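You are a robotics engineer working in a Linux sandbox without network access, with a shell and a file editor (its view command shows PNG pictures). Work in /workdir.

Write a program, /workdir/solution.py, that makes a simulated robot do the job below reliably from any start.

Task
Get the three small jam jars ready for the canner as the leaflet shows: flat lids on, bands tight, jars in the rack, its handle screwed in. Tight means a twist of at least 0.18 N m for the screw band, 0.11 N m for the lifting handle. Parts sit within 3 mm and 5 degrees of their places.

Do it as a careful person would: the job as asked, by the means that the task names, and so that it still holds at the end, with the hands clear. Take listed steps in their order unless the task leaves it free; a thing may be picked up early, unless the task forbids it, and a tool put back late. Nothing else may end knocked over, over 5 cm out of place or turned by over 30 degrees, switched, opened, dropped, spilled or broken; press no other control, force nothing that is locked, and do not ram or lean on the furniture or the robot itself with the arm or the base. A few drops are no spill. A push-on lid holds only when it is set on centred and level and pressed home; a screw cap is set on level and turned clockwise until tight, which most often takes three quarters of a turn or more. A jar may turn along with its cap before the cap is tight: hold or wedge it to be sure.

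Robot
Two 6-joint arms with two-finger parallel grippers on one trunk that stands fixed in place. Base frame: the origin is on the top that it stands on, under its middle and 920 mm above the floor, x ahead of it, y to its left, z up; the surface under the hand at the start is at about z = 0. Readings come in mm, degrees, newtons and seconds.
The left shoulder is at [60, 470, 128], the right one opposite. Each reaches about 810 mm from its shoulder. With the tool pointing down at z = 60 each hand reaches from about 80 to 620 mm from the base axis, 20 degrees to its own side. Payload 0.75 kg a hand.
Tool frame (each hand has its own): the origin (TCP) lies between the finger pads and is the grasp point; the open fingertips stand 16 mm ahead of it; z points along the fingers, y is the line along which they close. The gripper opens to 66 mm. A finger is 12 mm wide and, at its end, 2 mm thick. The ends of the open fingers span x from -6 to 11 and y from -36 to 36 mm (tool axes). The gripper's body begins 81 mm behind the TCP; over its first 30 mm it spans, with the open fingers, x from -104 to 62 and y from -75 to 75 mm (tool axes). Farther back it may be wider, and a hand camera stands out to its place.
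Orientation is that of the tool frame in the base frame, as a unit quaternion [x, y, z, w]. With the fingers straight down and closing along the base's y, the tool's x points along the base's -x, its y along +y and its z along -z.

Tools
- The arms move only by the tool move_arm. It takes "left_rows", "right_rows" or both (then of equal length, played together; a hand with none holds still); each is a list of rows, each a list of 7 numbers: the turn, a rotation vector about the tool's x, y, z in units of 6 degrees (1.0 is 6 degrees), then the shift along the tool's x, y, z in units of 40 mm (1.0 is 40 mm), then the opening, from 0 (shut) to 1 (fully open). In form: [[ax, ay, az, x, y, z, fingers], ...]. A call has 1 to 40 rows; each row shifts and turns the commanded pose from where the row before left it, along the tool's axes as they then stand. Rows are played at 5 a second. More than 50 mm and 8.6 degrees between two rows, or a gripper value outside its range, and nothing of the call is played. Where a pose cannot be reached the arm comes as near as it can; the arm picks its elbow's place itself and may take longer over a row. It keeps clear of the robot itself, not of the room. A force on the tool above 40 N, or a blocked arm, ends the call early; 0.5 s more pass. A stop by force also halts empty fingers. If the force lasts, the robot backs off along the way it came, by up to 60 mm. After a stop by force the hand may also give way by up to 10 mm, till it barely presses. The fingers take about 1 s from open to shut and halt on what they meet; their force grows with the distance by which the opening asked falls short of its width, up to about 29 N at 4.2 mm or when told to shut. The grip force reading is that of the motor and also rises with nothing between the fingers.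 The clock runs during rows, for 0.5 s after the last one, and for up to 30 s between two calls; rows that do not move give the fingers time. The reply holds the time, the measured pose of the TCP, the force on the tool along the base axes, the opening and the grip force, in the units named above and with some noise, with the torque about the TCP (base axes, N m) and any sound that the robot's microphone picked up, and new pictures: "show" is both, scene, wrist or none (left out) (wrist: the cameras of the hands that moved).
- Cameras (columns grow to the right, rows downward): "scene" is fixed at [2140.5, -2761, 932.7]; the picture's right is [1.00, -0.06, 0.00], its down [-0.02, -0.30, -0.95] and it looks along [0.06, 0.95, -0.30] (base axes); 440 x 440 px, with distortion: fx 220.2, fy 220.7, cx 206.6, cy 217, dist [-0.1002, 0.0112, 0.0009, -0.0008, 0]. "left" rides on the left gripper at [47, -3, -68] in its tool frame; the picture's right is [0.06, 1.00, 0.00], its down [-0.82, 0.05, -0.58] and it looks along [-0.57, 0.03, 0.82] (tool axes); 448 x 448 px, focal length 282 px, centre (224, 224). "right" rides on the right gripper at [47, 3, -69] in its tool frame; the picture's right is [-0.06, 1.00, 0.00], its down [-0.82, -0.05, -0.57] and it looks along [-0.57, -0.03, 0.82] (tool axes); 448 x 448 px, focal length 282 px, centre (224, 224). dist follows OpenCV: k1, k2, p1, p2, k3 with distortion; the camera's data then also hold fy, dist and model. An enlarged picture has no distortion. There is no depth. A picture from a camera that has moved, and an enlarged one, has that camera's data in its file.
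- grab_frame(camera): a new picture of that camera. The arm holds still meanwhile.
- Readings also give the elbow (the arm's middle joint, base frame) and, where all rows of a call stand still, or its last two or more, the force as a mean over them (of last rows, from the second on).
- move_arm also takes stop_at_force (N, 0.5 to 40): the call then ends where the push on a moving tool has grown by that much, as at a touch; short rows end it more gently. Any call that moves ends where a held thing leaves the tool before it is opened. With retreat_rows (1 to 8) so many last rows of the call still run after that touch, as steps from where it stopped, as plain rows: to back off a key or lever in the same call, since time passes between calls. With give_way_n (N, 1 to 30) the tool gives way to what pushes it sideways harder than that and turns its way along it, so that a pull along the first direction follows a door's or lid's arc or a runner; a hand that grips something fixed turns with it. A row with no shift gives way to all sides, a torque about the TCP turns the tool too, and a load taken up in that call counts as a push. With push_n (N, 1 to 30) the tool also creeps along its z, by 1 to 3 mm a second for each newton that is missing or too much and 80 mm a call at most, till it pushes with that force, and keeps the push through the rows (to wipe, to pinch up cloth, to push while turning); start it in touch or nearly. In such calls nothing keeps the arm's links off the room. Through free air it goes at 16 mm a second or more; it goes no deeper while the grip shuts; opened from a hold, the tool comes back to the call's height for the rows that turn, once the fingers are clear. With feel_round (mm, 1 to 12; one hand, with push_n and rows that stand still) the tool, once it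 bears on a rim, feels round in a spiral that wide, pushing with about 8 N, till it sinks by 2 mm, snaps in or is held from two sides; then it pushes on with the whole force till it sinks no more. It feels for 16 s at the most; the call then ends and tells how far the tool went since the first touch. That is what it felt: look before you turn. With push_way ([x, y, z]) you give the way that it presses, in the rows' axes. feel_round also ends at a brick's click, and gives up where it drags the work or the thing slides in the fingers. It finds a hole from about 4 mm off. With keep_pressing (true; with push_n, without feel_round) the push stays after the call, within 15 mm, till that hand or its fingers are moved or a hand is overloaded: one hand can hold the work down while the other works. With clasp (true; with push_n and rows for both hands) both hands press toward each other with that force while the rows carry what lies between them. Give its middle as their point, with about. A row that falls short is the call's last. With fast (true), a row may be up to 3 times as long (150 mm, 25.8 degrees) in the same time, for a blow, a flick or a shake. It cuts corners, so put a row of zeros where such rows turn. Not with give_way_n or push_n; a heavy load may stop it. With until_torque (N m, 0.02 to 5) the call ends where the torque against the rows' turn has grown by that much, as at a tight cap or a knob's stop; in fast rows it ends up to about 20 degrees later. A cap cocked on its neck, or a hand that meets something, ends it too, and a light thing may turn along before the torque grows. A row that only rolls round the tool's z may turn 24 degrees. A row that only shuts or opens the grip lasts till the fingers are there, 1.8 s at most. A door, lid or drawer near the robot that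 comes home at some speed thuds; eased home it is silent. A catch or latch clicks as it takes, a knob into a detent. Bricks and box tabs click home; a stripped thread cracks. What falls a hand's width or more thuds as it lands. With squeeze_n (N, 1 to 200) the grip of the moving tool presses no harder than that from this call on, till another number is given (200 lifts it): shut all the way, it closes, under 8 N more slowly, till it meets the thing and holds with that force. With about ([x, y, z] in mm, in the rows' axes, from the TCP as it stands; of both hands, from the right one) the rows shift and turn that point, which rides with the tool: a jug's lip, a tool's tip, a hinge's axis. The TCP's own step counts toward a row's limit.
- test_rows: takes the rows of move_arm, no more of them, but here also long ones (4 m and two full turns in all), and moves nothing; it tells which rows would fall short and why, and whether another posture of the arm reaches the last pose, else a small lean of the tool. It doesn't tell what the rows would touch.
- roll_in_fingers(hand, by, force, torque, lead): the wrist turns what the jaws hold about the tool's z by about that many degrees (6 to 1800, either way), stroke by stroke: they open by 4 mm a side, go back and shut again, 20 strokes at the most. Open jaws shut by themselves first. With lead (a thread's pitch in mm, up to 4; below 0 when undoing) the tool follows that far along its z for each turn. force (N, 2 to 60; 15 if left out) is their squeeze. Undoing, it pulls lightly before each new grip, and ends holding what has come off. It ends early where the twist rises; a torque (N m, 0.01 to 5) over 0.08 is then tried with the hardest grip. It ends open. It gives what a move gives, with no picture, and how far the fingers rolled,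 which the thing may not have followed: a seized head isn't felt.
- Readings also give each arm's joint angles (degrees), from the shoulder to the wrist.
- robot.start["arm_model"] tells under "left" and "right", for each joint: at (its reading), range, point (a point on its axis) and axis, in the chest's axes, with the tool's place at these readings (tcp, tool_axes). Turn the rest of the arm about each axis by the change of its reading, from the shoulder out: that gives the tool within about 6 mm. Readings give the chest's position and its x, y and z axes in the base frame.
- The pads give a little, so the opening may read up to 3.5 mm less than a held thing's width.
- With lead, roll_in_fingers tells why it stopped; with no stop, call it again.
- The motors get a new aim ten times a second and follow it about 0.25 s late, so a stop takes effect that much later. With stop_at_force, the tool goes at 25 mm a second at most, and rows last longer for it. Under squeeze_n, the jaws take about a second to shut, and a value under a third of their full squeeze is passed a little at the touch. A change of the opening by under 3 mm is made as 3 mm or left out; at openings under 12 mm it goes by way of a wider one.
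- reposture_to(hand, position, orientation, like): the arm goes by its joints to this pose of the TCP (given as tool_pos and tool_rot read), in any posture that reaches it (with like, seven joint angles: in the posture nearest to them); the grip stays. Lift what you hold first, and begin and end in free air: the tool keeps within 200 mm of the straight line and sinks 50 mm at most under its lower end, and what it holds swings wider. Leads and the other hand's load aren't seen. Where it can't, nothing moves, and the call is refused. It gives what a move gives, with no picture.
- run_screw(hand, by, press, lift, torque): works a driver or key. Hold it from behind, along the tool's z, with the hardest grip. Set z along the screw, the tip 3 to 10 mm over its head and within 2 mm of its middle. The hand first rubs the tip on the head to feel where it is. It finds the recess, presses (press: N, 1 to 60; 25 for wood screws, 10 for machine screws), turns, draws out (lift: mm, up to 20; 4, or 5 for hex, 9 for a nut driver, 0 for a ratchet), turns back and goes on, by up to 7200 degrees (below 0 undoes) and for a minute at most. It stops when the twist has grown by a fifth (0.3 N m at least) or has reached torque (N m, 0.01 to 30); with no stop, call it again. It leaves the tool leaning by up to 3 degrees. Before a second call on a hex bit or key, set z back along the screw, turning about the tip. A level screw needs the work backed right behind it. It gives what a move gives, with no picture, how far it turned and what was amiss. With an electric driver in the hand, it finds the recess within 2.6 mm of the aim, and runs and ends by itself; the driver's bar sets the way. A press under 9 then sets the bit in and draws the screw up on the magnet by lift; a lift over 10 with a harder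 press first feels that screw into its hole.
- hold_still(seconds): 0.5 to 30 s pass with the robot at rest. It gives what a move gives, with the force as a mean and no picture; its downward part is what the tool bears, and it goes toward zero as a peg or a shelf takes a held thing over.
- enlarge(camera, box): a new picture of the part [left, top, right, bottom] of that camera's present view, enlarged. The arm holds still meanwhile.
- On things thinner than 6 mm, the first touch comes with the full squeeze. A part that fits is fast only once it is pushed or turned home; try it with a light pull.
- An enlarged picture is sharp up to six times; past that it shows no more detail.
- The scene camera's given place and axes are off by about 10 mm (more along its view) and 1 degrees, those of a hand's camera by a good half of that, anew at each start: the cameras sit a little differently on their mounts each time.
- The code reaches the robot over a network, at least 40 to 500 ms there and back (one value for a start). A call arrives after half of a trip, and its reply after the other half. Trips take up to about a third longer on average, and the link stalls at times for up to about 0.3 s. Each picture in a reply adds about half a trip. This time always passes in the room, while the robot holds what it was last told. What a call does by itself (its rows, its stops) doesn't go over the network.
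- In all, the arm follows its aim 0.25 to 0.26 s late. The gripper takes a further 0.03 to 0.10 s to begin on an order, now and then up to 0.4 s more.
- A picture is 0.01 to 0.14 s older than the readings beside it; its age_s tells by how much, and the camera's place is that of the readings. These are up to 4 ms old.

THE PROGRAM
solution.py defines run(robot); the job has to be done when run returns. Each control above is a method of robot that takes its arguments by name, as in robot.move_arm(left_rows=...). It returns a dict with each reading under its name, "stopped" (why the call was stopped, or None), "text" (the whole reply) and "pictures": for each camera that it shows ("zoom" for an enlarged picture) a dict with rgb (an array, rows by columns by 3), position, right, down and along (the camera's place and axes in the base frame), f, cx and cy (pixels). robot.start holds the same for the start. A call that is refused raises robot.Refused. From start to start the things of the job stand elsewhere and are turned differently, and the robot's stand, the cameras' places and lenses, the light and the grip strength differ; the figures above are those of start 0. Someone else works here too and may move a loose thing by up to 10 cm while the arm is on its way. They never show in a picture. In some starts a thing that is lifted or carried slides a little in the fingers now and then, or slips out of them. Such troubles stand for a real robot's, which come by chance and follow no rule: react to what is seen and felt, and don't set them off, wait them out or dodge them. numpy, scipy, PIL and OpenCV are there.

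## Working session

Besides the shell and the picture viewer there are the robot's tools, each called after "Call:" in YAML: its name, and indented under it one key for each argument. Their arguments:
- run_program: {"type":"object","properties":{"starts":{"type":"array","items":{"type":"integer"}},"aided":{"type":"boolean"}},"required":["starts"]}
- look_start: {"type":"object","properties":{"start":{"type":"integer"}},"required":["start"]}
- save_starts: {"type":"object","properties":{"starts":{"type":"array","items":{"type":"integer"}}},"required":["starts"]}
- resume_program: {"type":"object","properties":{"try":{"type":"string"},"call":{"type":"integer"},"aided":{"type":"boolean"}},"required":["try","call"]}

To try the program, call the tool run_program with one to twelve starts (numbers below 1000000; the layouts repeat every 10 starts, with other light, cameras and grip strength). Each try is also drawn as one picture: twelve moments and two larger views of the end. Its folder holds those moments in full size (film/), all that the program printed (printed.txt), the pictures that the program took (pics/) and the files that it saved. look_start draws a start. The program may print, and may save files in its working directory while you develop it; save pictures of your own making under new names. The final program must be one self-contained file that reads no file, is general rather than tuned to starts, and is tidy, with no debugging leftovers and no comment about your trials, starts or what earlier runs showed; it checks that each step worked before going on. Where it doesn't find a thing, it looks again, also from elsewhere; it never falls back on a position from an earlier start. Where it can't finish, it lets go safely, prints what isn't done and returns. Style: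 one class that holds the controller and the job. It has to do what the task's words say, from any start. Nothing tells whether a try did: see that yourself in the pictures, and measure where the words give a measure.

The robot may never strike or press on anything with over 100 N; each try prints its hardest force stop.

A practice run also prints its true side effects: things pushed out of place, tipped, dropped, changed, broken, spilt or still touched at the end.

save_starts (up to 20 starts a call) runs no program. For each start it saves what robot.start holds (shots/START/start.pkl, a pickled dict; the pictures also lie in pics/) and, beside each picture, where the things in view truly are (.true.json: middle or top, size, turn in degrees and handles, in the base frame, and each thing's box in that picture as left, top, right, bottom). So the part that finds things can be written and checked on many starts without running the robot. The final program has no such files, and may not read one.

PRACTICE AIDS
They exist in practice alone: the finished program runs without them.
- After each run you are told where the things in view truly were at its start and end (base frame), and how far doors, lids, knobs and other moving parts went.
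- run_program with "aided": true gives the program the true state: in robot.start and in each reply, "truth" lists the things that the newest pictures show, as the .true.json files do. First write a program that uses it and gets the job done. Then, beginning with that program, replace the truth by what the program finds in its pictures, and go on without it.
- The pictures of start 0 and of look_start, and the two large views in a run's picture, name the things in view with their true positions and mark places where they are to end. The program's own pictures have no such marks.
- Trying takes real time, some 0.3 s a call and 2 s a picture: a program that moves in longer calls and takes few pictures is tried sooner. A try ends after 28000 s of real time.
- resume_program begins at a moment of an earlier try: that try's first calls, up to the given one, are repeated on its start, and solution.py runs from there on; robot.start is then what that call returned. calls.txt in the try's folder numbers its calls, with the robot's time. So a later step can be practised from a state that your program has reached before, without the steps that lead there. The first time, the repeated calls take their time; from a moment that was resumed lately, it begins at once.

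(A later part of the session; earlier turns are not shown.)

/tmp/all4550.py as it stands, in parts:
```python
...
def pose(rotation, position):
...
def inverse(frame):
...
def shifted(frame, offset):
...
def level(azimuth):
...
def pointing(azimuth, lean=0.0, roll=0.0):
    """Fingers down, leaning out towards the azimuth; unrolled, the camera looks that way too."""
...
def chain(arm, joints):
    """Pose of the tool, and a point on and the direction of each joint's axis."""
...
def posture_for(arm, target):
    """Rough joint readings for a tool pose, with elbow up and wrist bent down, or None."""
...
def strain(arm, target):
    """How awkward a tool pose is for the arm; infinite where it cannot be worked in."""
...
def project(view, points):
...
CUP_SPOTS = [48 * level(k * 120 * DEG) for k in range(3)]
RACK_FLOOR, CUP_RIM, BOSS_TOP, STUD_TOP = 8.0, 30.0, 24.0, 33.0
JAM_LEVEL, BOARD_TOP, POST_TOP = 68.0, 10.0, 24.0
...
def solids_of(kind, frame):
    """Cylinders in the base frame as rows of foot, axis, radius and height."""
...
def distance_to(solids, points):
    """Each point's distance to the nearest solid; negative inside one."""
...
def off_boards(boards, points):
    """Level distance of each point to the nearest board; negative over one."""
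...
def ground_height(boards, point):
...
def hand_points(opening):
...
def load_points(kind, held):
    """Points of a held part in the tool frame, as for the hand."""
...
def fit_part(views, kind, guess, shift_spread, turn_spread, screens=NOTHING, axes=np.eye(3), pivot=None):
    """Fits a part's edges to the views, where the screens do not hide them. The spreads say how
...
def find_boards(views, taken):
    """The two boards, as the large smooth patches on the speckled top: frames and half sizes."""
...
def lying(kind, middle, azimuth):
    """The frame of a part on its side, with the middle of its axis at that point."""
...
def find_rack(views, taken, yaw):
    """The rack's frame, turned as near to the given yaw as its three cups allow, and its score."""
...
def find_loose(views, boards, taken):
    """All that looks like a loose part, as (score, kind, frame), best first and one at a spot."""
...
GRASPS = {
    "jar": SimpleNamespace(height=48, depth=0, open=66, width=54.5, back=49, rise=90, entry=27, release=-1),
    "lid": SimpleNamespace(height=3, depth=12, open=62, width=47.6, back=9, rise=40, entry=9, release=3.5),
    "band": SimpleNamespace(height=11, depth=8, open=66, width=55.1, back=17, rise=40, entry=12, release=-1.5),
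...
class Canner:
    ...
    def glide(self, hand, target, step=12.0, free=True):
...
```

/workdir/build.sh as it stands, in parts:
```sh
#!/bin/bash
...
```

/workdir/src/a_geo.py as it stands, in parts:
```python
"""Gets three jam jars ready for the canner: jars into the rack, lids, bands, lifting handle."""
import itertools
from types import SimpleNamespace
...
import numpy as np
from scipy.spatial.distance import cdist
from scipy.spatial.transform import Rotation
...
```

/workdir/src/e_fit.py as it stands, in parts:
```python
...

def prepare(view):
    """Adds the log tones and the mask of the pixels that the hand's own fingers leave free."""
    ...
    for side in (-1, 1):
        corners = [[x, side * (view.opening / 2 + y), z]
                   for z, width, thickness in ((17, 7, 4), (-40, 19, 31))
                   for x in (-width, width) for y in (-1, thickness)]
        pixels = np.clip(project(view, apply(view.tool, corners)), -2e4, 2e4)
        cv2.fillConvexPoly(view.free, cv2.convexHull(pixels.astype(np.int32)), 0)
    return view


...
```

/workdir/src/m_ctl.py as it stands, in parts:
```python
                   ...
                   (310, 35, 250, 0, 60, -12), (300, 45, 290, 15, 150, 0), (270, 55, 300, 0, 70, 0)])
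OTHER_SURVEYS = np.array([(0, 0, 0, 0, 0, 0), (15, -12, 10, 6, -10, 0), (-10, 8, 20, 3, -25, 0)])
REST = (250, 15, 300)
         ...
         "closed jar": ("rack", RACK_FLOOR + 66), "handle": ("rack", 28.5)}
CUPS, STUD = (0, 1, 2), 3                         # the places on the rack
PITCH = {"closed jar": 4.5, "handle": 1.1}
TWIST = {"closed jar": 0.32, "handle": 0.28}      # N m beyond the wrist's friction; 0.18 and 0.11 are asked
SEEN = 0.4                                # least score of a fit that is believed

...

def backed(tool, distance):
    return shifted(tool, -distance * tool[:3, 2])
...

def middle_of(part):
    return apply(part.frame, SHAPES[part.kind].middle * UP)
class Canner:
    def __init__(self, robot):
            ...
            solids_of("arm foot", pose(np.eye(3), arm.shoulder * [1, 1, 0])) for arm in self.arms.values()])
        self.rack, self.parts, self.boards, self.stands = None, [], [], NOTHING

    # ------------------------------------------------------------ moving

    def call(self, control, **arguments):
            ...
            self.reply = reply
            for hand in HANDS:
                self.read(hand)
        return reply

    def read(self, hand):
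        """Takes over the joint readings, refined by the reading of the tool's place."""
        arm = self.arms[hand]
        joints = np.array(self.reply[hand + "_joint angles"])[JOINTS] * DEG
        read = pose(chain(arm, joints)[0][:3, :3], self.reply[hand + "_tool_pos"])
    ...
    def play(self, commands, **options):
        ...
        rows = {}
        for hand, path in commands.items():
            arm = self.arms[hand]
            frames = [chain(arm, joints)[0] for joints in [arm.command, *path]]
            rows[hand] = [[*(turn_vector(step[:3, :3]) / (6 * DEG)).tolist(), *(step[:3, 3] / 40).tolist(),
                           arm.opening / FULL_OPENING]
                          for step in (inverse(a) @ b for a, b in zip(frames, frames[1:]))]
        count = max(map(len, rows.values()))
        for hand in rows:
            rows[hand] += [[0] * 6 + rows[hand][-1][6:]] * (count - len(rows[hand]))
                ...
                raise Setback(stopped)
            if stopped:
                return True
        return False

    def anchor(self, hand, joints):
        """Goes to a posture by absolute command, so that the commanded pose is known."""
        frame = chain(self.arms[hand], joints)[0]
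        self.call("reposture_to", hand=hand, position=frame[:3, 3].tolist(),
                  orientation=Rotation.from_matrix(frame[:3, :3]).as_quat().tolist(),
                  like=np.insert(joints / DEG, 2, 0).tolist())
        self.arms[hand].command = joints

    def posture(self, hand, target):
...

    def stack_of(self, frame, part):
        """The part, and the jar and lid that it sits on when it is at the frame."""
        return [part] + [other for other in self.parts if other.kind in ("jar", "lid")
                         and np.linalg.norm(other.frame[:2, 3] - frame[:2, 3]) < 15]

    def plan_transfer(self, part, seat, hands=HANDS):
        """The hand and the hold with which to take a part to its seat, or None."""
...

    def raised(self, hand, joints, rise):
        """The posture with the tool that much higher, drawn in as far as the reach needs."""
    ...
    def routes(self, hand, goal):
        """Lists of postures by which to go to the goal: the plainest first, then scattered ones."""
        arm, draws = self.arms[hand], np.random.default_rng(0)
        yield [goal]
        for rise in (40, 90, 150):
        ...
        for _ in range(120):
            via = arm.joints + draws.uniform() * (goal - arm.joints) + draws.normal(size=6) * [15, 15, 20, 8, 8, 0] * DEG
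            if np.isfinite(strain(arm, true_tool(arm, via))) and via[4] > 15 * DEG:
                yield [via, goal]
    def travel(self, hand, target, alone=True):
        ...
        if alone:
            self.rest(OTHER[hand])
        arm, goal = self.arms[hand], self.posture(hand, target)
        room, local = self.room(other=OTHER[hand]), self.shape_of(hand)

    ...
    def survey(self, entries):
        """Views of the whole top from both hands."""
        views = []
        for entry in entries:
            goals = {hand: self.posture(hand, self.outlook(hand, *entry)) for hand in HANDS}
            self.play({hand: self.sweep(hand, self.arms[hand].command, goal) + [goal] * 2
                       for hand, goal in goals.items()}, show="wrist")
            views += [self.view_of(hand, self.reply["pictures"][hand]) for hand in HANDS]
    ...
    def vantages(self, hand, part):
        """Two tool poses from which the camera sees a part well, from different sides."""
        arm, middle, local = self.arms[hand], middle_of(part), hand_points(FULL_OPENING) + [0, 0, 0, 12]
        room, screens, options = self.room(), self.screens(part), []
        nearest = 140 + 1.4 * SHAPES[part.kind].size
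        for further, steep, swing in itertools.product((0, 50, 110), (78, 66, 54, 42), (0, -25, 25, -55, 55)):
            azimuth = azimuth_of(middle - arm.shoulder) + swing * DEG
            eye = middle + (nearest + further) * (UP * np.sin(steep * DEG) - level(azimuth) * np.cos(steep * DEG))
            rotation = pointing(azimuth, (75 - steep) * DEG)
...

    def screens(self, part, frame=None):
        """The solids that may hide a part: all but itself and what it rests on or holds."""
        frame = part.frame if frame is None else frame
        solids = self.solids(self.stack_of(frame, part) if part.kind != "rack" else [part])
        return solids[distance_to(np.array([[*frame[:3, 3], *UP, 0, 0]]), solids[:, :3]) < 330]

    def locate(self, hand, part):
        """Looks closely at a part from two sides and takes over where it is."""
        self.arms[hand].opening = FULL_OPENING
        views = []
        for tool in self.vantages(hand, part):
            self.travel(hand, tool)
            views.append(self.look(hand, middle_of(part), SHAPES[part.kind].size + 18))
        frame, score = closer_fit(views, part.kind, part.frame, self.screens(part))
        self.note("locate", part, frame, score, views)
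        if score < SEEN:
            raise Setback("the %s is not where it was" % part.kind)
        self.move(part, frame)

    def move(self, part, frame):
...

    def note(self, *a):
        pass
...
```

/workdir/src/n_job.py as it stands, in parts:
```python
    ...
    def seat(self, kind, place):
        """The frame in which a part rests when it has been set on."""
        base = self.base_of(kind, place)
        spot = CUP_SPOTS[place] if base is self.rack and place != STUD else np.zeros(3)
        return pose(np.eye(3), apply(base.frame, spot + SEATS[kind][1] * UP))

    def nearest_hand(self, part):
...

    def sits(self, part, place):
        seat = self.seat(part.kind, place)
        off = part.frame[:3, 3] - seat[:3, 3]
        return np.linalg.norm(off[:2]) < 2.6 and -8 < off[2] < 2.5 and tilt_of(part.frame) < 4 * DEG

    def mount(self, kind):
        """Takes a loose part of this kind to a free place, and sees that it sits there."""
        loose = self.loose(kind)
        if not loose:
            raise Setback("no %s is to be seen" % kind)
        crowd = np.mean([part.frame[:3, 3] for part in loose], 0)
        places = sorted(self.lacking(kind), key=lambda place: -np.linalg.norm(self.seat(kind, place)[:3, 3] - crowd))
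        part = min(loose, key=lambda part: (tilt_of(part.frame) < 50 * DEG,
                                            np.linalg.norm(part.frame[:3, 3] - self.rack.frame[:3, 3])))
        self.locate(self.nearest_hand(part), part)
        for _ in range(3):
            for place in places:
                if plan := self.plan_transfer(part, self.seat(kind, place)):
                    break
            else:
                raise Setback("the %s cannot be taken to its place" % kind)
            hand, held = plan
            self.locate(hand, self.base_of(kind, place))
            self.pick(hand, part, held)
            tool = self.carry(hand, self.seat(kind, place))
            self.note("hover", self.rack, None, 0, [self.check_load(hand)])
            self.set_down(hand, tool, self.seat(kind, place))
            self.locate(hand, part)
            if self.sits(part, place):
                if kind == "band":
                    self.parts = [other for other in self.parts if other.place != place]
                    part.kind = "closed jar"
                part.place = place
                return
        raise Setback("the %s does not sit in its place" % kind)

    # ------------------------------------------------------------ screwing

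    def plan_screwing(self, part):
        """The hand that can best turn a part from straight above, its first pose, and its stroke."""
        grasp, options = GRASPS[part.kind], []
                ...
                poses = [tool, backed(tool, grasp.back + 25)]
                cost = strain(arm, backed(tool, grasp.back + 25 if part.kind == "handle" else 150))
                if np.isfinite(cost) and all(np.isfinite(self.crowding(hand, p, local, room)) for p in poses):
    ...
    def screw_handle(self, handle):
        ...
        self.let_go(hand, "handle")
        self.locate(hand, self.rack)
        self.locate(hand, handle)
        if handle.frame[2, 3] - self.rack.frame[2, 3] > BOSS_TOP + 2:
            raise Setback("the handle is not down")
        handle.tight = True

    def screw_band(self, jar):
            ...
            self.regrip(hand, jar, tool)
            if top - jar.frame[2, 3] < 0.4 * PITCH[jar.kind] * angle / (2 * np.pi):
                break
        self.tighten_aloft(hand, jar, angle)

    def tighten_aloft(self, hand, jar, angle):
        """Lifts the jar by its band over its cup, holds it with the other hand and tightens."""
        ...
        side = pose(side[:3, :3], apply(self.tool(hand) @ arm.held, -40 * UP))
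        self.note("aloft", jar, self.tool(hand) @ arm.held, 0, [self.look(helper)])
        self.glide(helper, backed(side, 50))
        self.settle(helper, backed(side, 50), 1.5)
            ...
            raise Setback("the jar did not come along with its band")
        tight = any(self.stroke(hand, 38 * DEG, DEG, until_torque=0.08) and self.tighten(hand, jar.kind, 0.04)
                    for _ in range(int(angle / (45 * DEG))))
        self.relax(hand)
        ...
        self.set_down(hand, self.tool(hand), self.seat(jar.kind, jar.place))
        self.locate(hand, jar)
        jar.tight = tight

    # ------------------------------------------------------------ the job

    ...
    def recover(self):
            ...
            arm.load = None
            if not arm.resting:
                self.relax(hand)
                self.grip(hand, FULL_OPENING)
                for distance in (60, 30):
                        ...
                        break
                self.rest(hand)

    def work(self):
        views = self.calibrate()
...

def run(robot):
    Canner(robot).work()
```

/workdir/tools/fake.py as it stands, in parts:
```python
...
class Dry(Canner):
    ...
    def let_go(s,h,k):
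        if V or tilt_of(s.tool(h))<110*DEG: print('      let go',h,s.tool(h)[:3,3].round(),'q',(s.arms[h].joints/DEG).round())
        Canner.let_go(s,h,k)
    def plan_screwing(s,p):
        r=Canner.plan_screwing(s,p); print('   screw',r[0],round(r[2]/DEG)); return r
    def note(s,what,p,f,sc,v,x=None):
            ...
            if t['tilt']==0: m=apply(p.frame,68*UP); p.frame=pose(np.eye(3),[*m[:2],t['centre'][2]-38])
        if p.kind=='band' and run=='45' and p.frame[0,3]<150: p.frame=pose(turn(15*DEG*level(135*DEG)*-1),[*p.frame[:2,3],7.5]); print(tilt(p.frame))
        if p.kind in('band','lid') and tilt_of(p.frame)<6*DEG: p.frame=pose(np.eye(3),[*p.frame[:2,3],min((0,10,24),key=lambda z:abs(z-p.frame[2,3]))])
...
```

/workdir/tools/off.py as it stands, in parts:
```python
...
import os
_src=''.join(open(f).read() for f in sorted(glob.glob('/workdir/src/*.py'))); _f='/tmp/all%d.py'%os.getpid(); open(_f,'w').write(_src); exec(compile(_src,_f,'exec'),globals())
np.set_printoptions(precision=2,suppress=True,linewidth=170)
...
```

```bash
cd /workdir && cp -r src old/src_ctx3 && python3 - <<'EOF'
import re
def sub(path, a, b, count=1):
    s=open(path).read(); assert a in s, a; open(path,'w').write(s.replace(a,b,count))
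M='src/m_ctl.py'; N='src/n_job.py'
sub(M,'''            for hand, path in commands.items():
                self.arms[hand].command = self.arms[hand].joints if stopped else path[:first + 40][-1]
            if stopped and "torque grew" not in stopped:
                raise Setback(stopped)
            if stopped:
                return True
        return False
''','''            if stopped:
                for arm in self.arms.values():
                    arm.command = arm.joints
                if "torque grew" not in stopped:
                    raise Setback(stopped)
                return True
            for hand, path in commands.items():
                self.arms[hand].command = path[:first + 40][-1]
        return False
''')
sub(M,'''    def anchor(self, hand, joints):
        """Goes to a posture by absolute command, so that the commanded pose is known."""
        frame = chain(self.arms[hand], joints)[0]
        self.call("reposture_to", hand=hand, position=frame[:3, 3].tolist(),
                  orientation=Rotation.from_matrix(frame[:3, :3]).as_quat().tolist(),
                  like=np.insert(joints / DEG, 2, 0).tolist())
        self.arms[hand].command = joints
''','''    def anchor(self, hand):
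        """Gives the present command anew as an absolute pose, for rows only add up."""
        arm = self.arms[hand]
        frame = chain(arm, arm.command)[0]
        with contextlib.suppress(self.robot.Refused):
            self.call("reposture_to", hand=hand, position=frame[:3, 3].tolist(),
                      orientation=Rotation.from_matrix(frame[:3, :3]).as_quat().tolist(),
                      like=np.insert(arm.command / DEG, 2, 0).tolist())
''')
sub('src/a_geo.py','import itertools','import contextlib\nimport itertools')
sub(M,'''            self.rest(OTHER[hand])
        arm, goal''','''            self.rest(OTHER[hand])
        self.anchor(hand)
        arm, goal''')
sub(M,'''        views = []
        for entry in entries:
''','''        views = []
        for hand in HANDS:
            self.anchor(hand)
        for entry in entries:
''')
sub(M,'''        for hand in HANDS:
            self.anchor(hand, self.posture(hand, self.outlook(hand, *SURVEY[0])))
        views = []
''','''        views = []
''')
sub(M,'''        self.rack, self.parts, self.boards, self.stands = None, [], [], NOTHING
''','''        self.rack, self.parts, self.boards, self.stands = None, [], [], NOTHING
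        self.draws = np.random.default_rng(0)
''')
sub(M,'''        arm, draws = self.arms[hand], np.random.default_rng(0)
''','''        arm = self.arms[hand]
''')
sub(M,'''            via = arm.joints + draws.uniform() * (goal - arm.joints) + draws.normal(size=6) * [15, 15, 20, 8, 8, 0] * DEG
''','''            via = arm.joints + self.draws.uniform() * (goal - arm.joints)
            via += self.draws.normal(size=6) * [15, 15, 20, 8, 8, 0] * DEG
''')
sub(M,'''        arm, middle, local = self.arms[hand], middle_of(part), hand_points(FULL_OPENING) + [0, 0, 0, 12]
        room, screens, options = self.room(), self.screens(part), []
''','''        arm, middle, local = self.arms[hand], middle_of(part), self.shape_of(hand) + [0, 0, 0, 12]
        room, screens, options = self.room(), self.screens(part), []
''')
sub(M,'''            azimuth = azimuth_of(middle - arm.shoulder) + swing * DEG
''','''            azimuth = azimuth_of(middle - arm.shoulder) + (swing + self.draws.uniform(-10, 10)) * DEG
''')
sub(M,'''    def screens(self, part, frame=None):
        """The solids that may hide a part: all but itself and what it rests on or holds."""
        frame = part.frame if frame is None else frame
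        solids = self.solids(self.stack_of(frame, part) if part.kind != "rack" else [part])
        return solids[distance_to(np.array([[*frame[:3, 3], *UP, 0, 0]]), solids[:, :3]) < 330]
''','''    def screens(self, part):
        """The solids that may hide a part: all but itself and what it rests on or holds."""
        solids = self.solids(self.stack_of(part.frame, part) if part is not self.rack else [part])
        return solids[np.linalg.norm(solids[:, :3] - part.frame[:3, 3], axis=1) < 330]
''')
sub(M,'''        self.arms[hand].opening = FULL_OPENING
        views = []
        for tool in self.vantages(hand, part):
            self.travel(hand, tool)
            views.append(self.look(hand, middle_of(part), SHAPES[part.kind].size + 18))
        frame, score = closer_fit(views, part.kind, part.frame, self.screens(part))
        self.note("locate", part, frame, score, views)
        if score < SEEN:
            raise Setback("the %s is not where it was" % part.kind)
        self.move(part, frame)
''','''        if self.arms[hand].load is None:
            self.arms[hand].opening = FULL_OPENING
        for _ in range(2):
            views = []
            for tool in self.vantages(hand, part):
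                self.travel(hand, tool)
                views.append(self.look(hand, middle_of(part), SHAPES[part.kind].size + 18))
            frame, score = closer_fit([self.unloaded(view) for view in views], part.kind, part.frame, self.screens(part))
            self.note("locate", part, frame, score, views)
            if score > SEEN:
                self.move(part, frame)
                return score
        raise Setback("the %s is not where it was" % part.kind)

    def unloaded(self, view):
        """The view with what its hand holds masked out."""
        arm = self.arms[view.hand]
        if arm.load is not None:
            mask_out(view, load_points(arm.load.kind, arm.held)[:, :3])
        return view
''')
sub('src/e_fit.py','''        corners = [[x, side * (view.opening / 2 + y), z]
                   for z, width, thickness in ((17, 7, 4), (-40, 19, 31))
                   for x in (-width, width) for y in (-1, thickness)]
        pixels = np.clip(project(view, apply(view.tool, corners)), -2e4, 2e4)
        cv2.fillConvexPoly(view.free, cv2.convexHull(pixels.astype(np.int32)), 0)
    return view
''','''        mask_out(view, [[x, side * (view.opening / 2 + y), z] for z, width, thickness in ((17, 7, 4), (-40, 19, 31))
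                        for x in (-width, width) for y in (-1, thickness)])
    return view
''')
sub('src/e_fit.py','''def prepare(view):''','''def mask_out(view, corners):
    """Marks what lies between these points of the tool frame as not free."""
    pixels = np.clip(project(view, apply(view.tool, corners)), -2e4, 2e4)
    cv2.fillConvexPoly(view.free, cv2.convexHull(pixels.astype(np.int32)), 0)


def prepare(view):''')
EOF
grep -n "def pick" src/n_job.py; cd tools; python3 - <<'EOF'
from run import *
r=Run('022_start2'); c=r.c
for ch in OTHER_SURVEYS:
    print([(posture_for(c.arms[h],c.outlook(h,*e))/DEG).round()[[1,2,4]].tolist() for e in SURVEY+ch for h in ('left',)])
EOF
cat ortho.py | head -30
```

```text
25:    def pick(self, hand, part, held):
[[-22.0, 93.0, 116.0], [-24.0, 94.0, 116.0], [-24.0, 94.0, 116.0], [-10.0, 88.0, 101.0], [-10.0, 99.0, 87.0], [8.0, 65.0, 119.0], [-9.0, 97.0, 92.0], [-20.0, 100.0, 83.0], [-16.0, 93.0, 101.0]]
[[-22.0, 91.0, 112.0], [-24.0, 92.0, 112.0], [-24.0, 92.0, 112.0], [-11.0, 87.0, 97.0], [-11.0, 98.0, 83.0], [8.0, 63.0, 116.0], [-10.0, 96.0, 88.0], [-21.0, 100.0, 78.0], [-16.0, 92.0, 97.0]]
[[-24.0, 90.0, 117.0], [-26.0, 91.0, 118.0], [-26.0, 91.0, 118.0], [-13.0, 87.0, 102.0], [-13.0, 98.0, 88.0], [5.0, 65.0, 120.0], [-12.0, 97.0, 93.0], [-23.0, 100.0, 84.0], [-18.0, 92.0, 102.0]]
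from cache import *
ims=[]
for run in sys.argv[1:]:
    vs,T=survey('014_start'+run)
    corner=np.array([-150.,-560]); size=(470,750); tot=0; w=1e-4
    for v in vs:
        prepare(v); wt=sight_weight(v,10,corner,size)**6
        tot=tot+wt[...,None]*from_above(v,v.rgb,10,corner,size,CELL); w=w+wt[...,None]*1.0+0
    im=np.ascontiguousarray((tot/w).astype(np.uint8)[::-1,:,::-1]); ims.append(im)
mont(ims,'../v/a.png',3)
```

```bash
cd /workdir/tools && cat > hyp.py <<'EOF'
from run import *
import collections
R=collections.defaultdict(list)
for name in sys.argv[1:]:
    r=Run(name); c=r.c
    for i,n in enumerate(r.N):
        if n['what']!='locate' or n['score']<.4: continue
        rack=n['parts'][0][1]; k=n['kind']; F=n['frame']
        if np.linalg.norm(F[:2,3]-rack[:2,3])>60: continue
        v=r.vs(n); S=n['screens']
        if k=='rack':
            if sum(p[2] is not None for p in n['parts'])==0:
                for h,z,sp in(('jar',8,CUP_SPOTS[0]),('jar',8,CUP_SPOTS[1]),('handle',28,np.zeros(3))): R['empty',h].append(closer_fit(v,h,pose(np.eye(3),apply(F,sp+z*UP)),S)[1])
            continue
        if len(R[k,'jar'])>=6: continue
        for h,z in (('jar',8),('lid',82),('band',78)):
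            R[k,h].append(closer_fit(v,h,pose(np.eye(3),[*F[:2,3],rack[2,3]+z]),S)[1])
for k in sorted(R): print(k,np.round(R[k],2))
EOF
time python3 hyp.py 022_start2 022_start4 021_start1
```

```text
('band', 'band') [0.64 0.67 0.61 0.63]
('band', 'jar') [0.33 0.37 0.34 0.35]
('band', 'lid') [0.38 0.32 0.36 0.36]
('closed jar', 'band') [0.47 0.65]
('closed jar', 'jar') [0.39 0.33]
('closed jar', 'lid') [0.24 0.22]
('empty', 'handle') [0.28 0.24 0.27]
('empty', 'jar') [0.3  0.29 0.29 0.29 0.28 0.31]
('jar', 'band') [0.31 0.31 0.31 0.33 0.27 0.31]
('jar', 'jar') [0.61 0.62 0.6  0.65 0.64 0.57]
('jar', 'lid') [0.39 0.36 0.34 0.38 0.33 0.41]
('lid', 'band') [0.15 0.19 0.16 0.16 0.19 0.17]
('lid', 'jar') [0.27 0.37 0.24 0.29 0.37 0.23]
('lid', 'lid') [0.52 0.56 0.56 0.6  0.55 0.61]
real	0m32.981s
user	1m3.639s
sys	0m0.742s
```

```bash
cd /workdir && python3 - <<'EOF'
def sub(path, a, b, count=1):
    s=open(path).read(); assert a in s, a; open(path,'w').write(s.replace(a,b,count))
def between(path, a, b, new):
    s=open(path).read(); i=s.index(a); j=s.index(b,i) if b else len(s); open(path,'w').write(s[:i]+new+s[j:])
M='src/m_ctl.py'; N='src/n_job.py'
sub(M,'(-10, 8, 20, 3, -25, 0)','(10, 8, 15, 8, -25, 0)')
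sub(M,'''def backed(''','''def new_part(kind, frame):
    return SimpleNamespace(kind=kind, frame=frame, place=None, tight=False)


def backed(''')
sub(M,'''CUPS, STUD = (0, 1, 2), 3                         # the places on the rack
''','''CUPS, STUD = (0, 1, 2), 3                         # the places on the rack
# What may be uppermost at a cup or the stud, and about how high its foot then is.
STACKS = [{"band": 77, "lid": 82, "jar": RACK_FLOOR}] * 3 + [{"handle": 26}]
''')
between(M,'    def stack_of(','    def plan_transfer','''    def stack_of(self, frame, part):
        """The part, and the other parts in line with it when it is at the frame."""
        return [part] + [other for other in self.parts if other is not self.rack
                         and np.linalg.norm(other.frame[:2, 3] - frame[:2, 3]) < 15]

''')
between(M,'    def locate(','    def unloaded','''    def sight(self, hand, *parts):
        """Looks closely from two sides at a spot where one of these parts may be.
        Takes over where the best fitting one is and returns it, or None if none fits."""
        first = parts[0]
        if self.arms[hand].load is None:
            self.arms[hand].opening = FULL_OPENING
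        for _ in range(2):
            views = []
            for tool in self.vantages(hand, first):
                self.travel(hand, tool)
                views.append(self.unloaded(self.look(hand, middle_of(first), SHAPES[first.kind].size + 18)))
            frame, score, part = max(((*closer_fit(views, part.kind, part.frame, self.screens(first)), part)
                                      for part in parts), key=lambda fit: fit[1])
            self.note("locate", part, frame, score, views)
            if score > SEEN:
                self.move(part, frame)
                return part
        return None

    def locate(self, hand, part):
        if self.sight(hand, part) is None:
            raise Setback("the %s is not where it was" % part.kind)

''')
between(M,'    def note(self',None,'''    def rack_stands(self, hand):
        """Looks past the hand's load to tell whether the rack is still where it was."""
        view = self.unloaded(self.check_load(hand))
        frame, score = fit_part([view], "rack", self.rack.frame, [2, 2, 1], [0, 0, 0.02], self.screens(self.rack))
        self.note("hover", self.rack, frame, score, [view])
        return score > SEEN and np.linalg.norm(frame[:2, 3] - self.rack.frame[:2, 3]) < 2.5

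    def note(self, *a):
        pass

    def take_stock(self, views):
        """Finds the rack, and the parts that are not on it."""
        frame, score = find_rack(views, self.body, azimuth_of(self.rack.frame[:3, 0]) if self.rack else 0)
        if score < 0.3:
            raise Setback("the rack is not to be seen")
        if self.rack is None:
            self.rack = new_part("rack", frame)
            self.boards = find_boards(views, np.vstack([self.body, solids_of("rack", frame)]))
        self.move(self.rack, frame)
        self.parts = [self.rack] + [part for part in self.parts if part.place is not None]
        for score, kind, frame in find_loose(views, self.boards, np.vstack([self.body, solids_of("rack", frame)[:1]])):
            part = new_part(kind, frame)
            if score > SEEN and all(np.linalg.norm(middle_of(part) - middle_of(other)) > 25 for other in self.parts):
                self.parts.append(part)
                if kind == "handle" or kind == "lid" and frame[2, 3] > POST_TOP - 5:
                    stand = solids_of("lid post" if kind == "lid" else "handle holder", frame)
                    self.stands = np.vstack([self.stands, stand])
        self.note("stock", None, None, 0, views)

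''')
between(N,'    def sits(','    # ------------------------------------------------------------ screwing','''    def sits(self, part, place):
        off = part.frame[:3, 3] - self.seat(part.kind, place)[:3, 3]
        return (np.linalg.norm(off[:2]) < (2.6 if part.kind == "lid" else 4) and -8 < off[2] < 2.5
                and tilt_of(part.frame) < 4 * DEG)

    def inspect(self, place, hand=None):
        """Looks at a place on the rack and takes over what is there. What is there but does
        not sit counts as loose. Returns the uppermost part, or None."""
        guesses = {kind: new_part(kind, pose(np.eye(3), apply(self.rack.frame, SPOTS[place] + height * UP)))
                   for kind, height in STACKS[place].items()}
        first = next(iter(guesses.values()))
        known = {part.kind: part for part in self.stack_of(first.frame, first)[1:]}
        self.parts += guesses.values()
        top = self.sight(hand or self.nearest_hand(first), *guesses.values())
        self.forget([*known.values(), *guesses.values()])
        if top is None:
            return None
        under = [known.get(kind, guess) for kind, guess in guesses.items()][list(guesses).index(top.kind) + 1:]
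        for part in under:
            part.place = place
        self.parts = [top] + under + self.parts
        if self.sits(top, place):
            if top.kind == "band":
                self.forget(under)
                top.kind = "closed jar"
            top.place, top.tight = place, top.kind in known and known[top.kind].tight
        return top

    def forget(self, parts):
        self.parts = [part for part in self.parts if not any(part is other for other in parts)]

    def free_frames(self, part):
        """Frames in which a part can be put down with room round it, nearest first."""
        solids = self.solids([part])
        corners = [apply(frame, [*(half * signs), 0]) for frame, half in self.boards
                   for signs in itertools.product((-1, 1), repeat=2)]
        known_top = Delaunay(np.vstack([solids[:, :3], *corners])[:, :2])
        spots = np.mgrid[-200:201:25, -200:201:25, 0:1].reshape(3, -1).T + middle_of(part) * [1, 1, 0]
        spots = spots[(known_top.find_simplex(spots[:, :2]) >= 0) & (np.abs(off_boards(self.boards, spots)) > 45)
                      & (distance_to(solids, spots + 20 * UP) > 65)]
        for spot in sorted(spots, key=lambda spot: np.linalg.norm(spot - middle_of(part))):
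            spot = spot + ground_height(self.boards, spot) * UP
            if part.kind != "handle":
                yield pose(np.eye(3), spot)
            if part.kind == "jar" and tilt_of(part.frame) > 50 * DEG:
                yield from (lying("jar", spot + 28 * UP, angle * DEG) for angle in range(0, 360, 45))

    def shunt(self, part, seat):
        """Puts a part that cannot be taken straight to its seat down somewhere handier."""
        holds = [(hand, holding(part.kind, lean * DEG)) for hand in HANDS for lean in leans_for(part, steep=True)]
        holds = [hold for hold in holds if np.isfinite(self.pose_at(hold[0], part, hold[1], part.frame)[0])]
        for frame in self.free_frames(part):
            hold = next((hold for hold in holds if self.pose_at(hold[0], part, hold[1], frame)[0] < 3), None)
            if hold and self.plan_transfer(part, frame, seat):
                self.pick(hold[0], part, hold[1])
                self.set_down(hold[0], self.carry(hold[0], frame), frame)
                return
        raise Setback("the %s cannot be taken to its place" % part.kind)

    def mount(self, kind):
        """Takes a loose part of this kind to a free place, and looks how it sits there."""
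        def urgency(part):
            distance = np.linalg.norm(part.frame[:2, 3] - self.rack.frame[:2, 3])
            return distance > 70, tilt_of(part.frame) < 50 * DEG, distance

        loose = self.loose(kind)[:len(self.lacking(kind))]
        if not loose:
            raise Setback("no %s is to be seen" % kind)
        part, crowd = min(loose, key=urgency), np.mean([part.frame[:3, 3] for part in loose], 0)
        places = sorted(self.lacking(kind), key=lambda place: -np.linalg.norm(self.seat(kind, place)[:3, 3] - crowd))
        self.locate(self.nearest_hand(part), part)
        for place in places:
            if plan := self.plan_transfer(part, part.frame, self.seat(kind, place)):
                break
        else:
            return self.shunt(part, self.seat(kind, places[0]))
        hand, held = plan
        if not any(self.base_of(kind, place) is other for other in self.stack_of(part.frame, part)):
            self.locate(hand, self.base_of(kind, place))
        self.pick(hand, part, held)
        tool = self.carry(hand, self.seat(kind, place))
        if not self.rack_stands(hand):
            self.locate(hand, self.rack)
            tool = self.carry(hand, self.seat(kind, place))
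        self.set_down(hand, tool, self.seat(kind, place))
        top = self.inspect(place, hand)
        if top is None or top.kind not in (kind, "closed jar"):
            raise Setback("the %s is not where it was put" % kind)

''')
sub(N,'''        base = self.base_of(kind, place)
        spot = CUP_SPOTS[place] if base is self.rack and place != STUD else np.zeros(3)
        return pose(np.eye(3), apply(base.frame, spot + SEATS[kind][1] * UP))
''','''        base = self.base_of(kind, place)
        return pose(np.eye(3), apply(base.frame, SPOTS[place] * (base is self.rack) + SEATS[kind][1] * UP))
''')
sub(M,'''CUPS, STUD = (0, 1, 2), 3                         # the places on the rack
''','''CUPS, STUD, SPOTS = (0, 1, 2), 3, CUP_SPOTS + [np.zeros(3)]    # the places on the rack
''')
between(M,'    def plan_transfer','    def raised','''    def plan_transfer(self, part, start, seat):
        """The hand and the hold with which to take a part from one frame to another, or None."""
        best, plan, leans = np.inf, None, leans_for(new_part(part.kind, start))
        for lean, hand in itertools.product(leans, HANDS):
            held, cost = holding(part.kind, lean * DEG), abs(lean - leans[0]) / 35
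            for frame in (start, seat):
                cost += self.pose_at(hand, part, held, frame)[0] if cost < best else 0
            if cost < best:
                best, plan = cost, (hand, held)
        return plan

''')
sub(M,'''def middle_of(''','''def leans_for(part, steep=False):
    """The angles between the fingers and a part's axis at which it can be taken, in degrees."""
    if tilt_of(part.frame) > 50 * DEG:
        return (45, 55, 35, 65, -45, -55, -35, -65) + (90, -90) * steep
    return (0, 10, -10, 20, -20, 30, -30, 40, 50)[:{"lid": 5, "band": 7}.get(part.kind)]


def middle_of(''')
sub('src/a_geo.py','from scipy.spatial.distance','from scipy.spatial import Delaunay\nfrom scipy.spatial.distance')
sub(N,'''        self.locate(hand, self.rack)
        self.locate(hand, handle)
        if handle.frame[2, 3] - self.rack.frame[2, 3] > BOSS_TOP + 2:
            raise Setback("the handle is not down")
        handle.tight = True
''','''        self.locate(hand, self.rack)
        self.locate(hand, handle)
        handle.tight = handle.frame[2, 3] - self.rack.frame[2, 3] < BOSS_TOP + 2
''')
sub(N,'''            if top - jar.frame[2, 3] < 0.4 * PITCH[jar.kind] * angle / (2 * np.pi):
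                break
''','''            if (top - jar.frame[2, 3] < 0.4 * PITCH[jar.kind] * angle / (2 * np.pi)
                    or jar.frame[2, 3] < self.seat(jar.kind, jar.place)[2, 3] + 0.7):
                break
''')
sub(N,'''        tight = any(self.stroke(''','''        jar.tight = any(self.stroke(''')
sub(N,'''                    for _ in range(int(angle / (45 * DEG))))''','''                        for _ in range(int(angle / (45 * DEG))))''')
sub(N,'''        self.locate(hand, jar)
        jar.tight = tight
''','''        if self.inspect(jar.place, hand) is None:
            raise Setback("the jar is not where it was put")
''')
sub(N,'''        self.note("aloft", jar, self.tool(hand) @ arm.held, 0, [self.look(helper)])
''','')
between(N,'    def work(self)','def run(robot)','''    def attempt(self, number):
        """Takes stock, and works until all is done and has been looked over."""
        if number:
            self.recover()
        looked_over = self.rack is None
        self.take_stock(self.survey(SURVEY + OTHER_SURVEYS[number % 3]) if self.rack else self.calibrate())
        for _ in range(30):
            if not looked_over:
                self.locate(self.nearest_hand(self.rack), self.rack)
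                for place in (*CUPS, STUD):
                    self.inspect(place)
            if not self.undone():
                return
            _, action, argument = self.undone()[0]
            action(argument)
            looked_over = bool(self.undone())

    def work(self):
        for number in range(10):
            try:
                self.attempt(number)
                break
            except (Setback, self.robot.Refused) as setback:
                print("Setback:", setback)
                self.note("setback", None, None, 0, [])
        with contextlib.suppress(Setback, self.robot.Refused):
            self.recover()
        for words, _, _ in self.undone():
            print("Not done:", words)


''')
sub(N,'''            if not arm.resting:
                self.relax(hand)
''','''            if arm.opening < FULL_OPENING or self.tool(hand)[2, 3] < 200:
                self.relax(hand)
''')
sub(N,'''                        break
                self.rest(hand)
''','''                        break
            self.rest(hand)
''')
EOF
cat > ex/full.py <<'EOF'


class Dev(Canner):
    notes=[]; nrec=0
    def view_of(s,h,p):
        v=Canner.view_of(s,h,p); v.n=len(s.robot.log)-1; return v
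    def note(s,what,part,frame,score,views,extra=None):
        R=s.robot
        if what=='setback':
            import traceback; extra=traceback.format_exc(); s.nrec+=1
            print('  at call',len(R.log)-1,*[l.split()[-1] for l in extra.split('\n') if l.startswith('  File')][2:])
        s.notes.append(dict(what=what,n=len(R.log)-1,kind=part and part.kind,guess=part and part.frame,frame=frame,score=score,views=[(v.n,v.hand) for v in views],extra=extra,
            screens=s.screens(part) if part else None,parts=[(p.kind,p.frame,p.place) for p in s.parts],boards=s.boards,stands=s.stands,tight=[p.tight for p in s.parts]))
        if s.nrec>MAXREC: raise SystemExit
MAXREC=3
def run(robot):
    R=Logged(robot); c=Dev(R); R.owner=c
    try: c.work()
    except SystemExit: pass
    finally: R.save(); pickle.dump(c.notes,open('notes.pkl','wb'))
EOF
grep -n "parts\[0\]\|self.parts\b" src/*.py | head -30
```

```text
src/m_ctl.py:77:        self.rack, self.parts, self.boards, self.stands = None, [], [], NOTHING
src/m_ctl.py:226:            solids_of(part.kind, part.frame) for part in self.parts
src/m_ctl.py:276:        return [part] + [other for other in self.parts if other is not self.rack
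src/m_ctl.py:433:        first = parts[0]
src/m_ctl.py:462:        for other in self.parts:
src/m_ctl.py:508:        self.parts = [self.rack] + [part for part in self.parts if part.place is not None]
src/m_ctl.py:511:            if score > SEEN and all(np.linalg.norm(middle_of(part) - middle_of(other)) > 25 for other in self.parts):
src/m_ctl.py:512:                self.parts.append(part)
src/n_job.py:4:        return next((part for part in self.parts if part.place == place and part.kind in (kind, "closed jar")), None)
src/n_job.py:11:        return [part for part in self.parts if part.kind == kind and part.place is None]
src/n_job.py:111:        self.parts += guesses.values()
src/n_job.py:119:        self.parts = [top] + under + self.parts
src/n_job.py:128:        self.parts = [part for part in self.parts if not any(part is other for other in parts)]
src/n_job.py:334:            return [(words, action, part) for part in self.parts
```

```bash
cd /workdir && sed -i 's/self.parts = \[top\] + under + self.parts/self.parts[1:1] = [top] + under/' src/n_job.py && cd tools && python3 - <<'EOF'
s=open('fake.py').read()
i=s.index('    def locate('); j=s.index('    def pick(')
s=s[:i]+'''    def anchor(s,h): pass
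    def rack_stands(s,h): return True
    def sight(s,h,*parts):
        part=parts[0]
        for t in s.vantages(h,part): s.travel(h,t); s.pics+=1
        if len(parts)>1:
            have=[p.kind for p in s.stack_of(part.frame,part) if not any(p is q for q in parts)]
            part=[p for p in parts if p.kind in have or 'closed jar' in have][0]
        if part.kind=='handle' and part.place is not None: part.frame=pose(np.eye(3),s.rack.frame[:3,3]+24*UP)
        return part
'''+s[j:]
s=s.replace("Canner.let_go(s,h,k)","Canner.let_go(s,h,k)\n    def shunt(s,p,seat):\n        t=time.time(); Canner.shunt(s,p,seat); print('   shunted to',middle_of(p).round(),p.frame[:3,2].round(2),round(time.time()-t))")
s=s.replace("        if p.kind=='band' and run","        if p.kind=='jar' and run=='49' and tilt_of(p.frame)>1: p.frame=lying('jar',np.array([51,191,28.]),165*DEG)\n        if p.kind=='band' and run")
open('fake.py','w').write(s)
EOF
(python3 fake.py 49 > /tmp/f49.txt 2>&1 &) ; python3 fake.py 46 2>&1 | tail -32; sleep 20; cat /tmp/f49.txt
```

```text
== 46
[(array([130., 170.]), array([242., 189.])), (array([ 159., -246.]), array([202., 200.]))]
   pick right jar [ 206. -375.   30.] lean 65 q [-14. -33. 145.  24.  81.  78.]
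   pick right jar [290. -19.   0.] lean 0 q [64. 32. 61. -1. 87.  2.]
   pick right jar [ 123. -287.   10.] lean 0 q [ 72. -29. 133.  -1.  76.  30.]
   pick left lid [132. 119.  24.] lean 10    pick left lid [217. 119.  24.] lean 0    pick left lid [ 47. 118.  24.] lean 0    pick left band [-11. 197.   5.] lean -10    screw right 320
      let go left [175. -87. 145.] q [  58.   47.   63.   79.   90. -112.]
   pick left band [256. 251.   6.] lean 0    screw right 200
      let go left [103. -45. 166.] q [  63.   38.   77.   77.   94. -117.]
   pick left band [ 59. 293.   0.] lean 0    screw right 320
      let go left [175.  -4. 145.] q [  53.   35.   87.   77.   92. -124.]
   pick right handle [ 125. -187.   10.] lean 0 q [ 78. -12. 109.  -1.  84.   1.]
   screw right 320
rows 4218 calls 274 pics 106 cpu 39
== 49
[(array([221., 196.]), array([203., 199.])), (array([ 254., -257.]), array([192., 240.]))]
   pick left jar [ 88. 181.  28.] lean -65 q [112. -10. 127. -27.  71. 109.]
   shunted to [ 51. 194.  27.] [1. 0. 0.] 1
   pick left jar [  1. 194.  27.] lean 55 q [ 67.  -9. 130.  38.  72.  48.]
   pick left jar [263. 230.  10.] lean 10 q [ 46. -12. 119.   6.  67. -34.]
   pick left jar [186. 293.  10.] lean 0 q [ 55. -25. 130.  -1.  77.  -4.]
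   pick right lid [ 259. -208.   24.] lean 0    pick right lid [ 343. -216.   24.] lean 0    pick right lid [ 174. -199.   24.] lean 0    pick right band [ 401. -318.    0.] lean 0    screw left 320
      let go right [262.  13. 165.] q [  45.   32.   88.   84.   82. -122.]
   pick right band [ 182. -342.   10.] lean 0     hand, tool, angle = self.plan_screwing(part)
                        ~~~~~~~~~~~~~~~~~~^^^^^^
  File "/workdir/tools/fake.py", line 36, in plan_screwing
    r=Canner.plan_screwing(s,p); print('   screw',r[0],round(r[2]/DEG)); return r
  File "/tmp/all4630.py", line 1493, in plan_screwing
    raise Setback("no room to turn the " + part.kind)
off.Setback: no room to turn the closed jar

rows 2450 calls 181 pics 75 cpu 33
```

```bash
cd /workdir && cat > tools/ed.py <<'EOF'
def sub(path, a, b, count=1):
    s=open(path).read(); assert a in s, a; open(path,'w').write(s.replace(a,b,count))
def between(path, a, b, new):
    s=open(path).read(); i=s.index(a); j=s.index(b,i) if b else len(s); open(path,'w').write(s[:i]+new+s[j:])
A,B,C,D,E,F,M,N=['/workdir/src/'+f+'.py' for f in 'a_geo b_kin c_cal d_room e_fit f_find m_ctl n_job'.split()]
EOF
cd tools && python3 - <<'EOF'
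from ed import *
between(N,'''        tool = self.carry(hand, self.seat(kind, place))
        if not self.rack_stands''','    # ------------------------------------------------------------ screwing','''        self.put(hand, self.carry(hand, self.seat(kind, place)), place)

    def put(self, hand, tool, place):
        """From over a place on the rack: sets the load down there, and looks how it sits."""
        kind = self.arms[hand].load.kind
        if not self.rack_stands(hand):
            self.locate(hand, self.rack)
            tool = self.carry(hand, self.seat(kind, place))
        self.set_down(hand, tool, self.seat(kind, place))
        top = self.inspect(place, hand)
        if top is None or top.kind not in (kind, "closed jar"):
            raise Setback("the %s is not where it was put" % kind)

''')
sub(N,'''backed(tool, grasp.back + 25 if part.kind == "handle" else 150))''','''backed(tool, grasp.back + 25 if part.kind == "handle" else grasp.rise))''')
between(N,'    def tighten_aloft','    # ------------------------------------------------------------ the job','''    def plan_holding(self, hand, jar):
        """Where a hand that has a jar by its band takes it, and the other hand's pose at its body."""
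        arm, room, options = self.arms[hand], self.room([jar]), []
        inward = level(azimuth_of(arm.shoulder - jar.frame[:3, 3]))
        for rise, pull, lean in itertools.product((115, 135, 155, 180), (0, 25, 50), (90, 80)):
            way, held = rise * UP + pull * inward, inverse(pose(pointing(0, lean * DEG), -WAIST * UP))
            cost, side = self.best_pose(OTHER[hand], "jar", held, shifted(jar.frame, way), room, 90, 0)
            options.append((cost + rise / 150 + pull / 25 + strain(arm, shifted(self.tool(hand), way)), way, side))
        cost, way, side = min(options, key=lambda option: option[0])
        if np.isinf(cost):
            raise Setback("no room to hold a jar")
        return way, side

    def tighten_aloft(self, hand, jar, angle):
        """Lifts the jar by its band over its cup, holds it with the other hand and tightens."""
        arm, helper, rise = self.arms[hand], OTHER[hand], GRASPS[jar.kind].rise
        way, side = self.plan_holding(hand, jar)
        self.lift(hand, jar, rise)
        self.glide(hand, shifted(self.tool(hand), way - rise * UP))
        self.arms[helper].opening = FULL_OPENING
        self.travel(helper, backed(side, 90), alone=False)
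        self.check_load(hand)
        side = pose(side[:3, :3], apply(self.tool(hand) @ arm.held, -WAIST * UP))
        self.glide(helper, backed(side, 50))
        self.settle(helper, backed(side, 50), 1.5)
        self.glide(helper, side, 8)
        self.settle(helper, side, 0.9)
        self.grip(helper, 0)
        if not self.grips(helper, "jar"):
            raise Setback("the jar did not come along with its band")
        jar.tight = any(self.stroke(hand, 38 * DEG, DEG, until_torque=0.08) and self.tighten(hand, jar.kind, 0.04)
                        for _ in range(int(angle / (45 * DEG))))
        self.relax(hand)
        self.let_go(helper, "jar")
        self.rest(helper)
        self.anchor(hand)
        self.glide(hand, shifted(self.tool(hand), rise * UP - way))
        self.put(hand, self.tool(hand), jar.place)

''')
sub(M,'''SEEN = 0.4 ''','''WAIST = 40                                        # how far under its band a jar is held
SEEN = 0.4 ''')
EOF
cat > dry.sh <<'EOF'
#!/bin/bash
cd /workdir/tools; for k in "$@"; do echo $k; done | OMP_NUM_THREADS=1 OPENBLAS_NUM_THREADS=1 xargs -P2 -I{} sh -c 'python3 fake.py {} > /tmp/f{}.txt 2>&1'
for k in "$@"; do grep -E "==|screw|let go|Setback|Error|rows|route|shunt" /tmp/f$k.txt | sed 's/.*   screw/screw/; s/ q \[.*//' | tr -s ' ' | tr '\n' ';'; echo; done
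EOF
chmod +x dry.sh; ./dry.sh 40 41 42 43 44 45 47 48 49
```

```text
== 40;screw right 320; let go left [180. -60. 144.];screw left 230; let go right [106. -22. 165.];screw left 320; let go right [175. 23. 144.];screw right 320;rows 4072 calls 278 pics 103 cpu 33;
== 41;screw right 320; let go left [237. -25. 185.];screw right 320; let go left [302. -78. 145.];screw right 320; let go left [ 224. -107. 165.];screw right 320;rows 3897 calls 277 pics 103 cpu 31;
== 42;screw right 320; let go left [171. -70. 145.];screw left 230; let go right [ 98. -29. 166.];screw left 320; let go right [170. 14. 145.];screw right 320;rows 4304 calls 278 pics 103 cpu 38;
== 43;screw right 320; let go left [240. -26. 185.];screw right 320; let go left [310. -70. 145.];screw right 320; let go left [ 236. -109. 165.];screw right 320;rows 3946 calls 277 pics 103 cpu 31;
== 44;screw right 320; let go left [242. -28. 185.];screw right 320; let go left [314. -69. 145.];screw right 320; let go left [ 242. -111. 165.];screw right 320;rows 3999 calls 277 pics 103 cpu 36;
== 45;screw right 320; let go left [239. -30. 184.];screw right 320; let go left [311. -72. 144.];screw right 320; let go left [ 238. -113. 164.];screw right 320;rows 3932 calls 278 pics 103 cpu 38;
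== 47;screw right 320; let go left [178. -74. 145.];screw left 230; let go right [105. -33. 166.];screw left 320; let go right [177. 9. 145.];screw right 320;rows 4016 calls 278 pics 103 cpu 33;
== 48;screw right 320; let go left [212. -34. 184.];screw right 320; let go left [286. -73. 164.];screw right 320; let go left [ 215. -117. 164.];screw right 320;rows 3891 calls 278 pics 103 cpu 32;
== 49; shunted to [ 51. 194. 27.] [1. 0. 0.] 1;screw left 320; let go right [262. 13. 165.];screw right 320; let go left [333. -31. 145.];screw right 320; let go left [259. -70. 165.];screw right 320;rows 4136 calls 292 pics 107 cpu 34;
```

```bash
cd /workdir && ./build.sh ex/full.py
```

```text
(no output)
```

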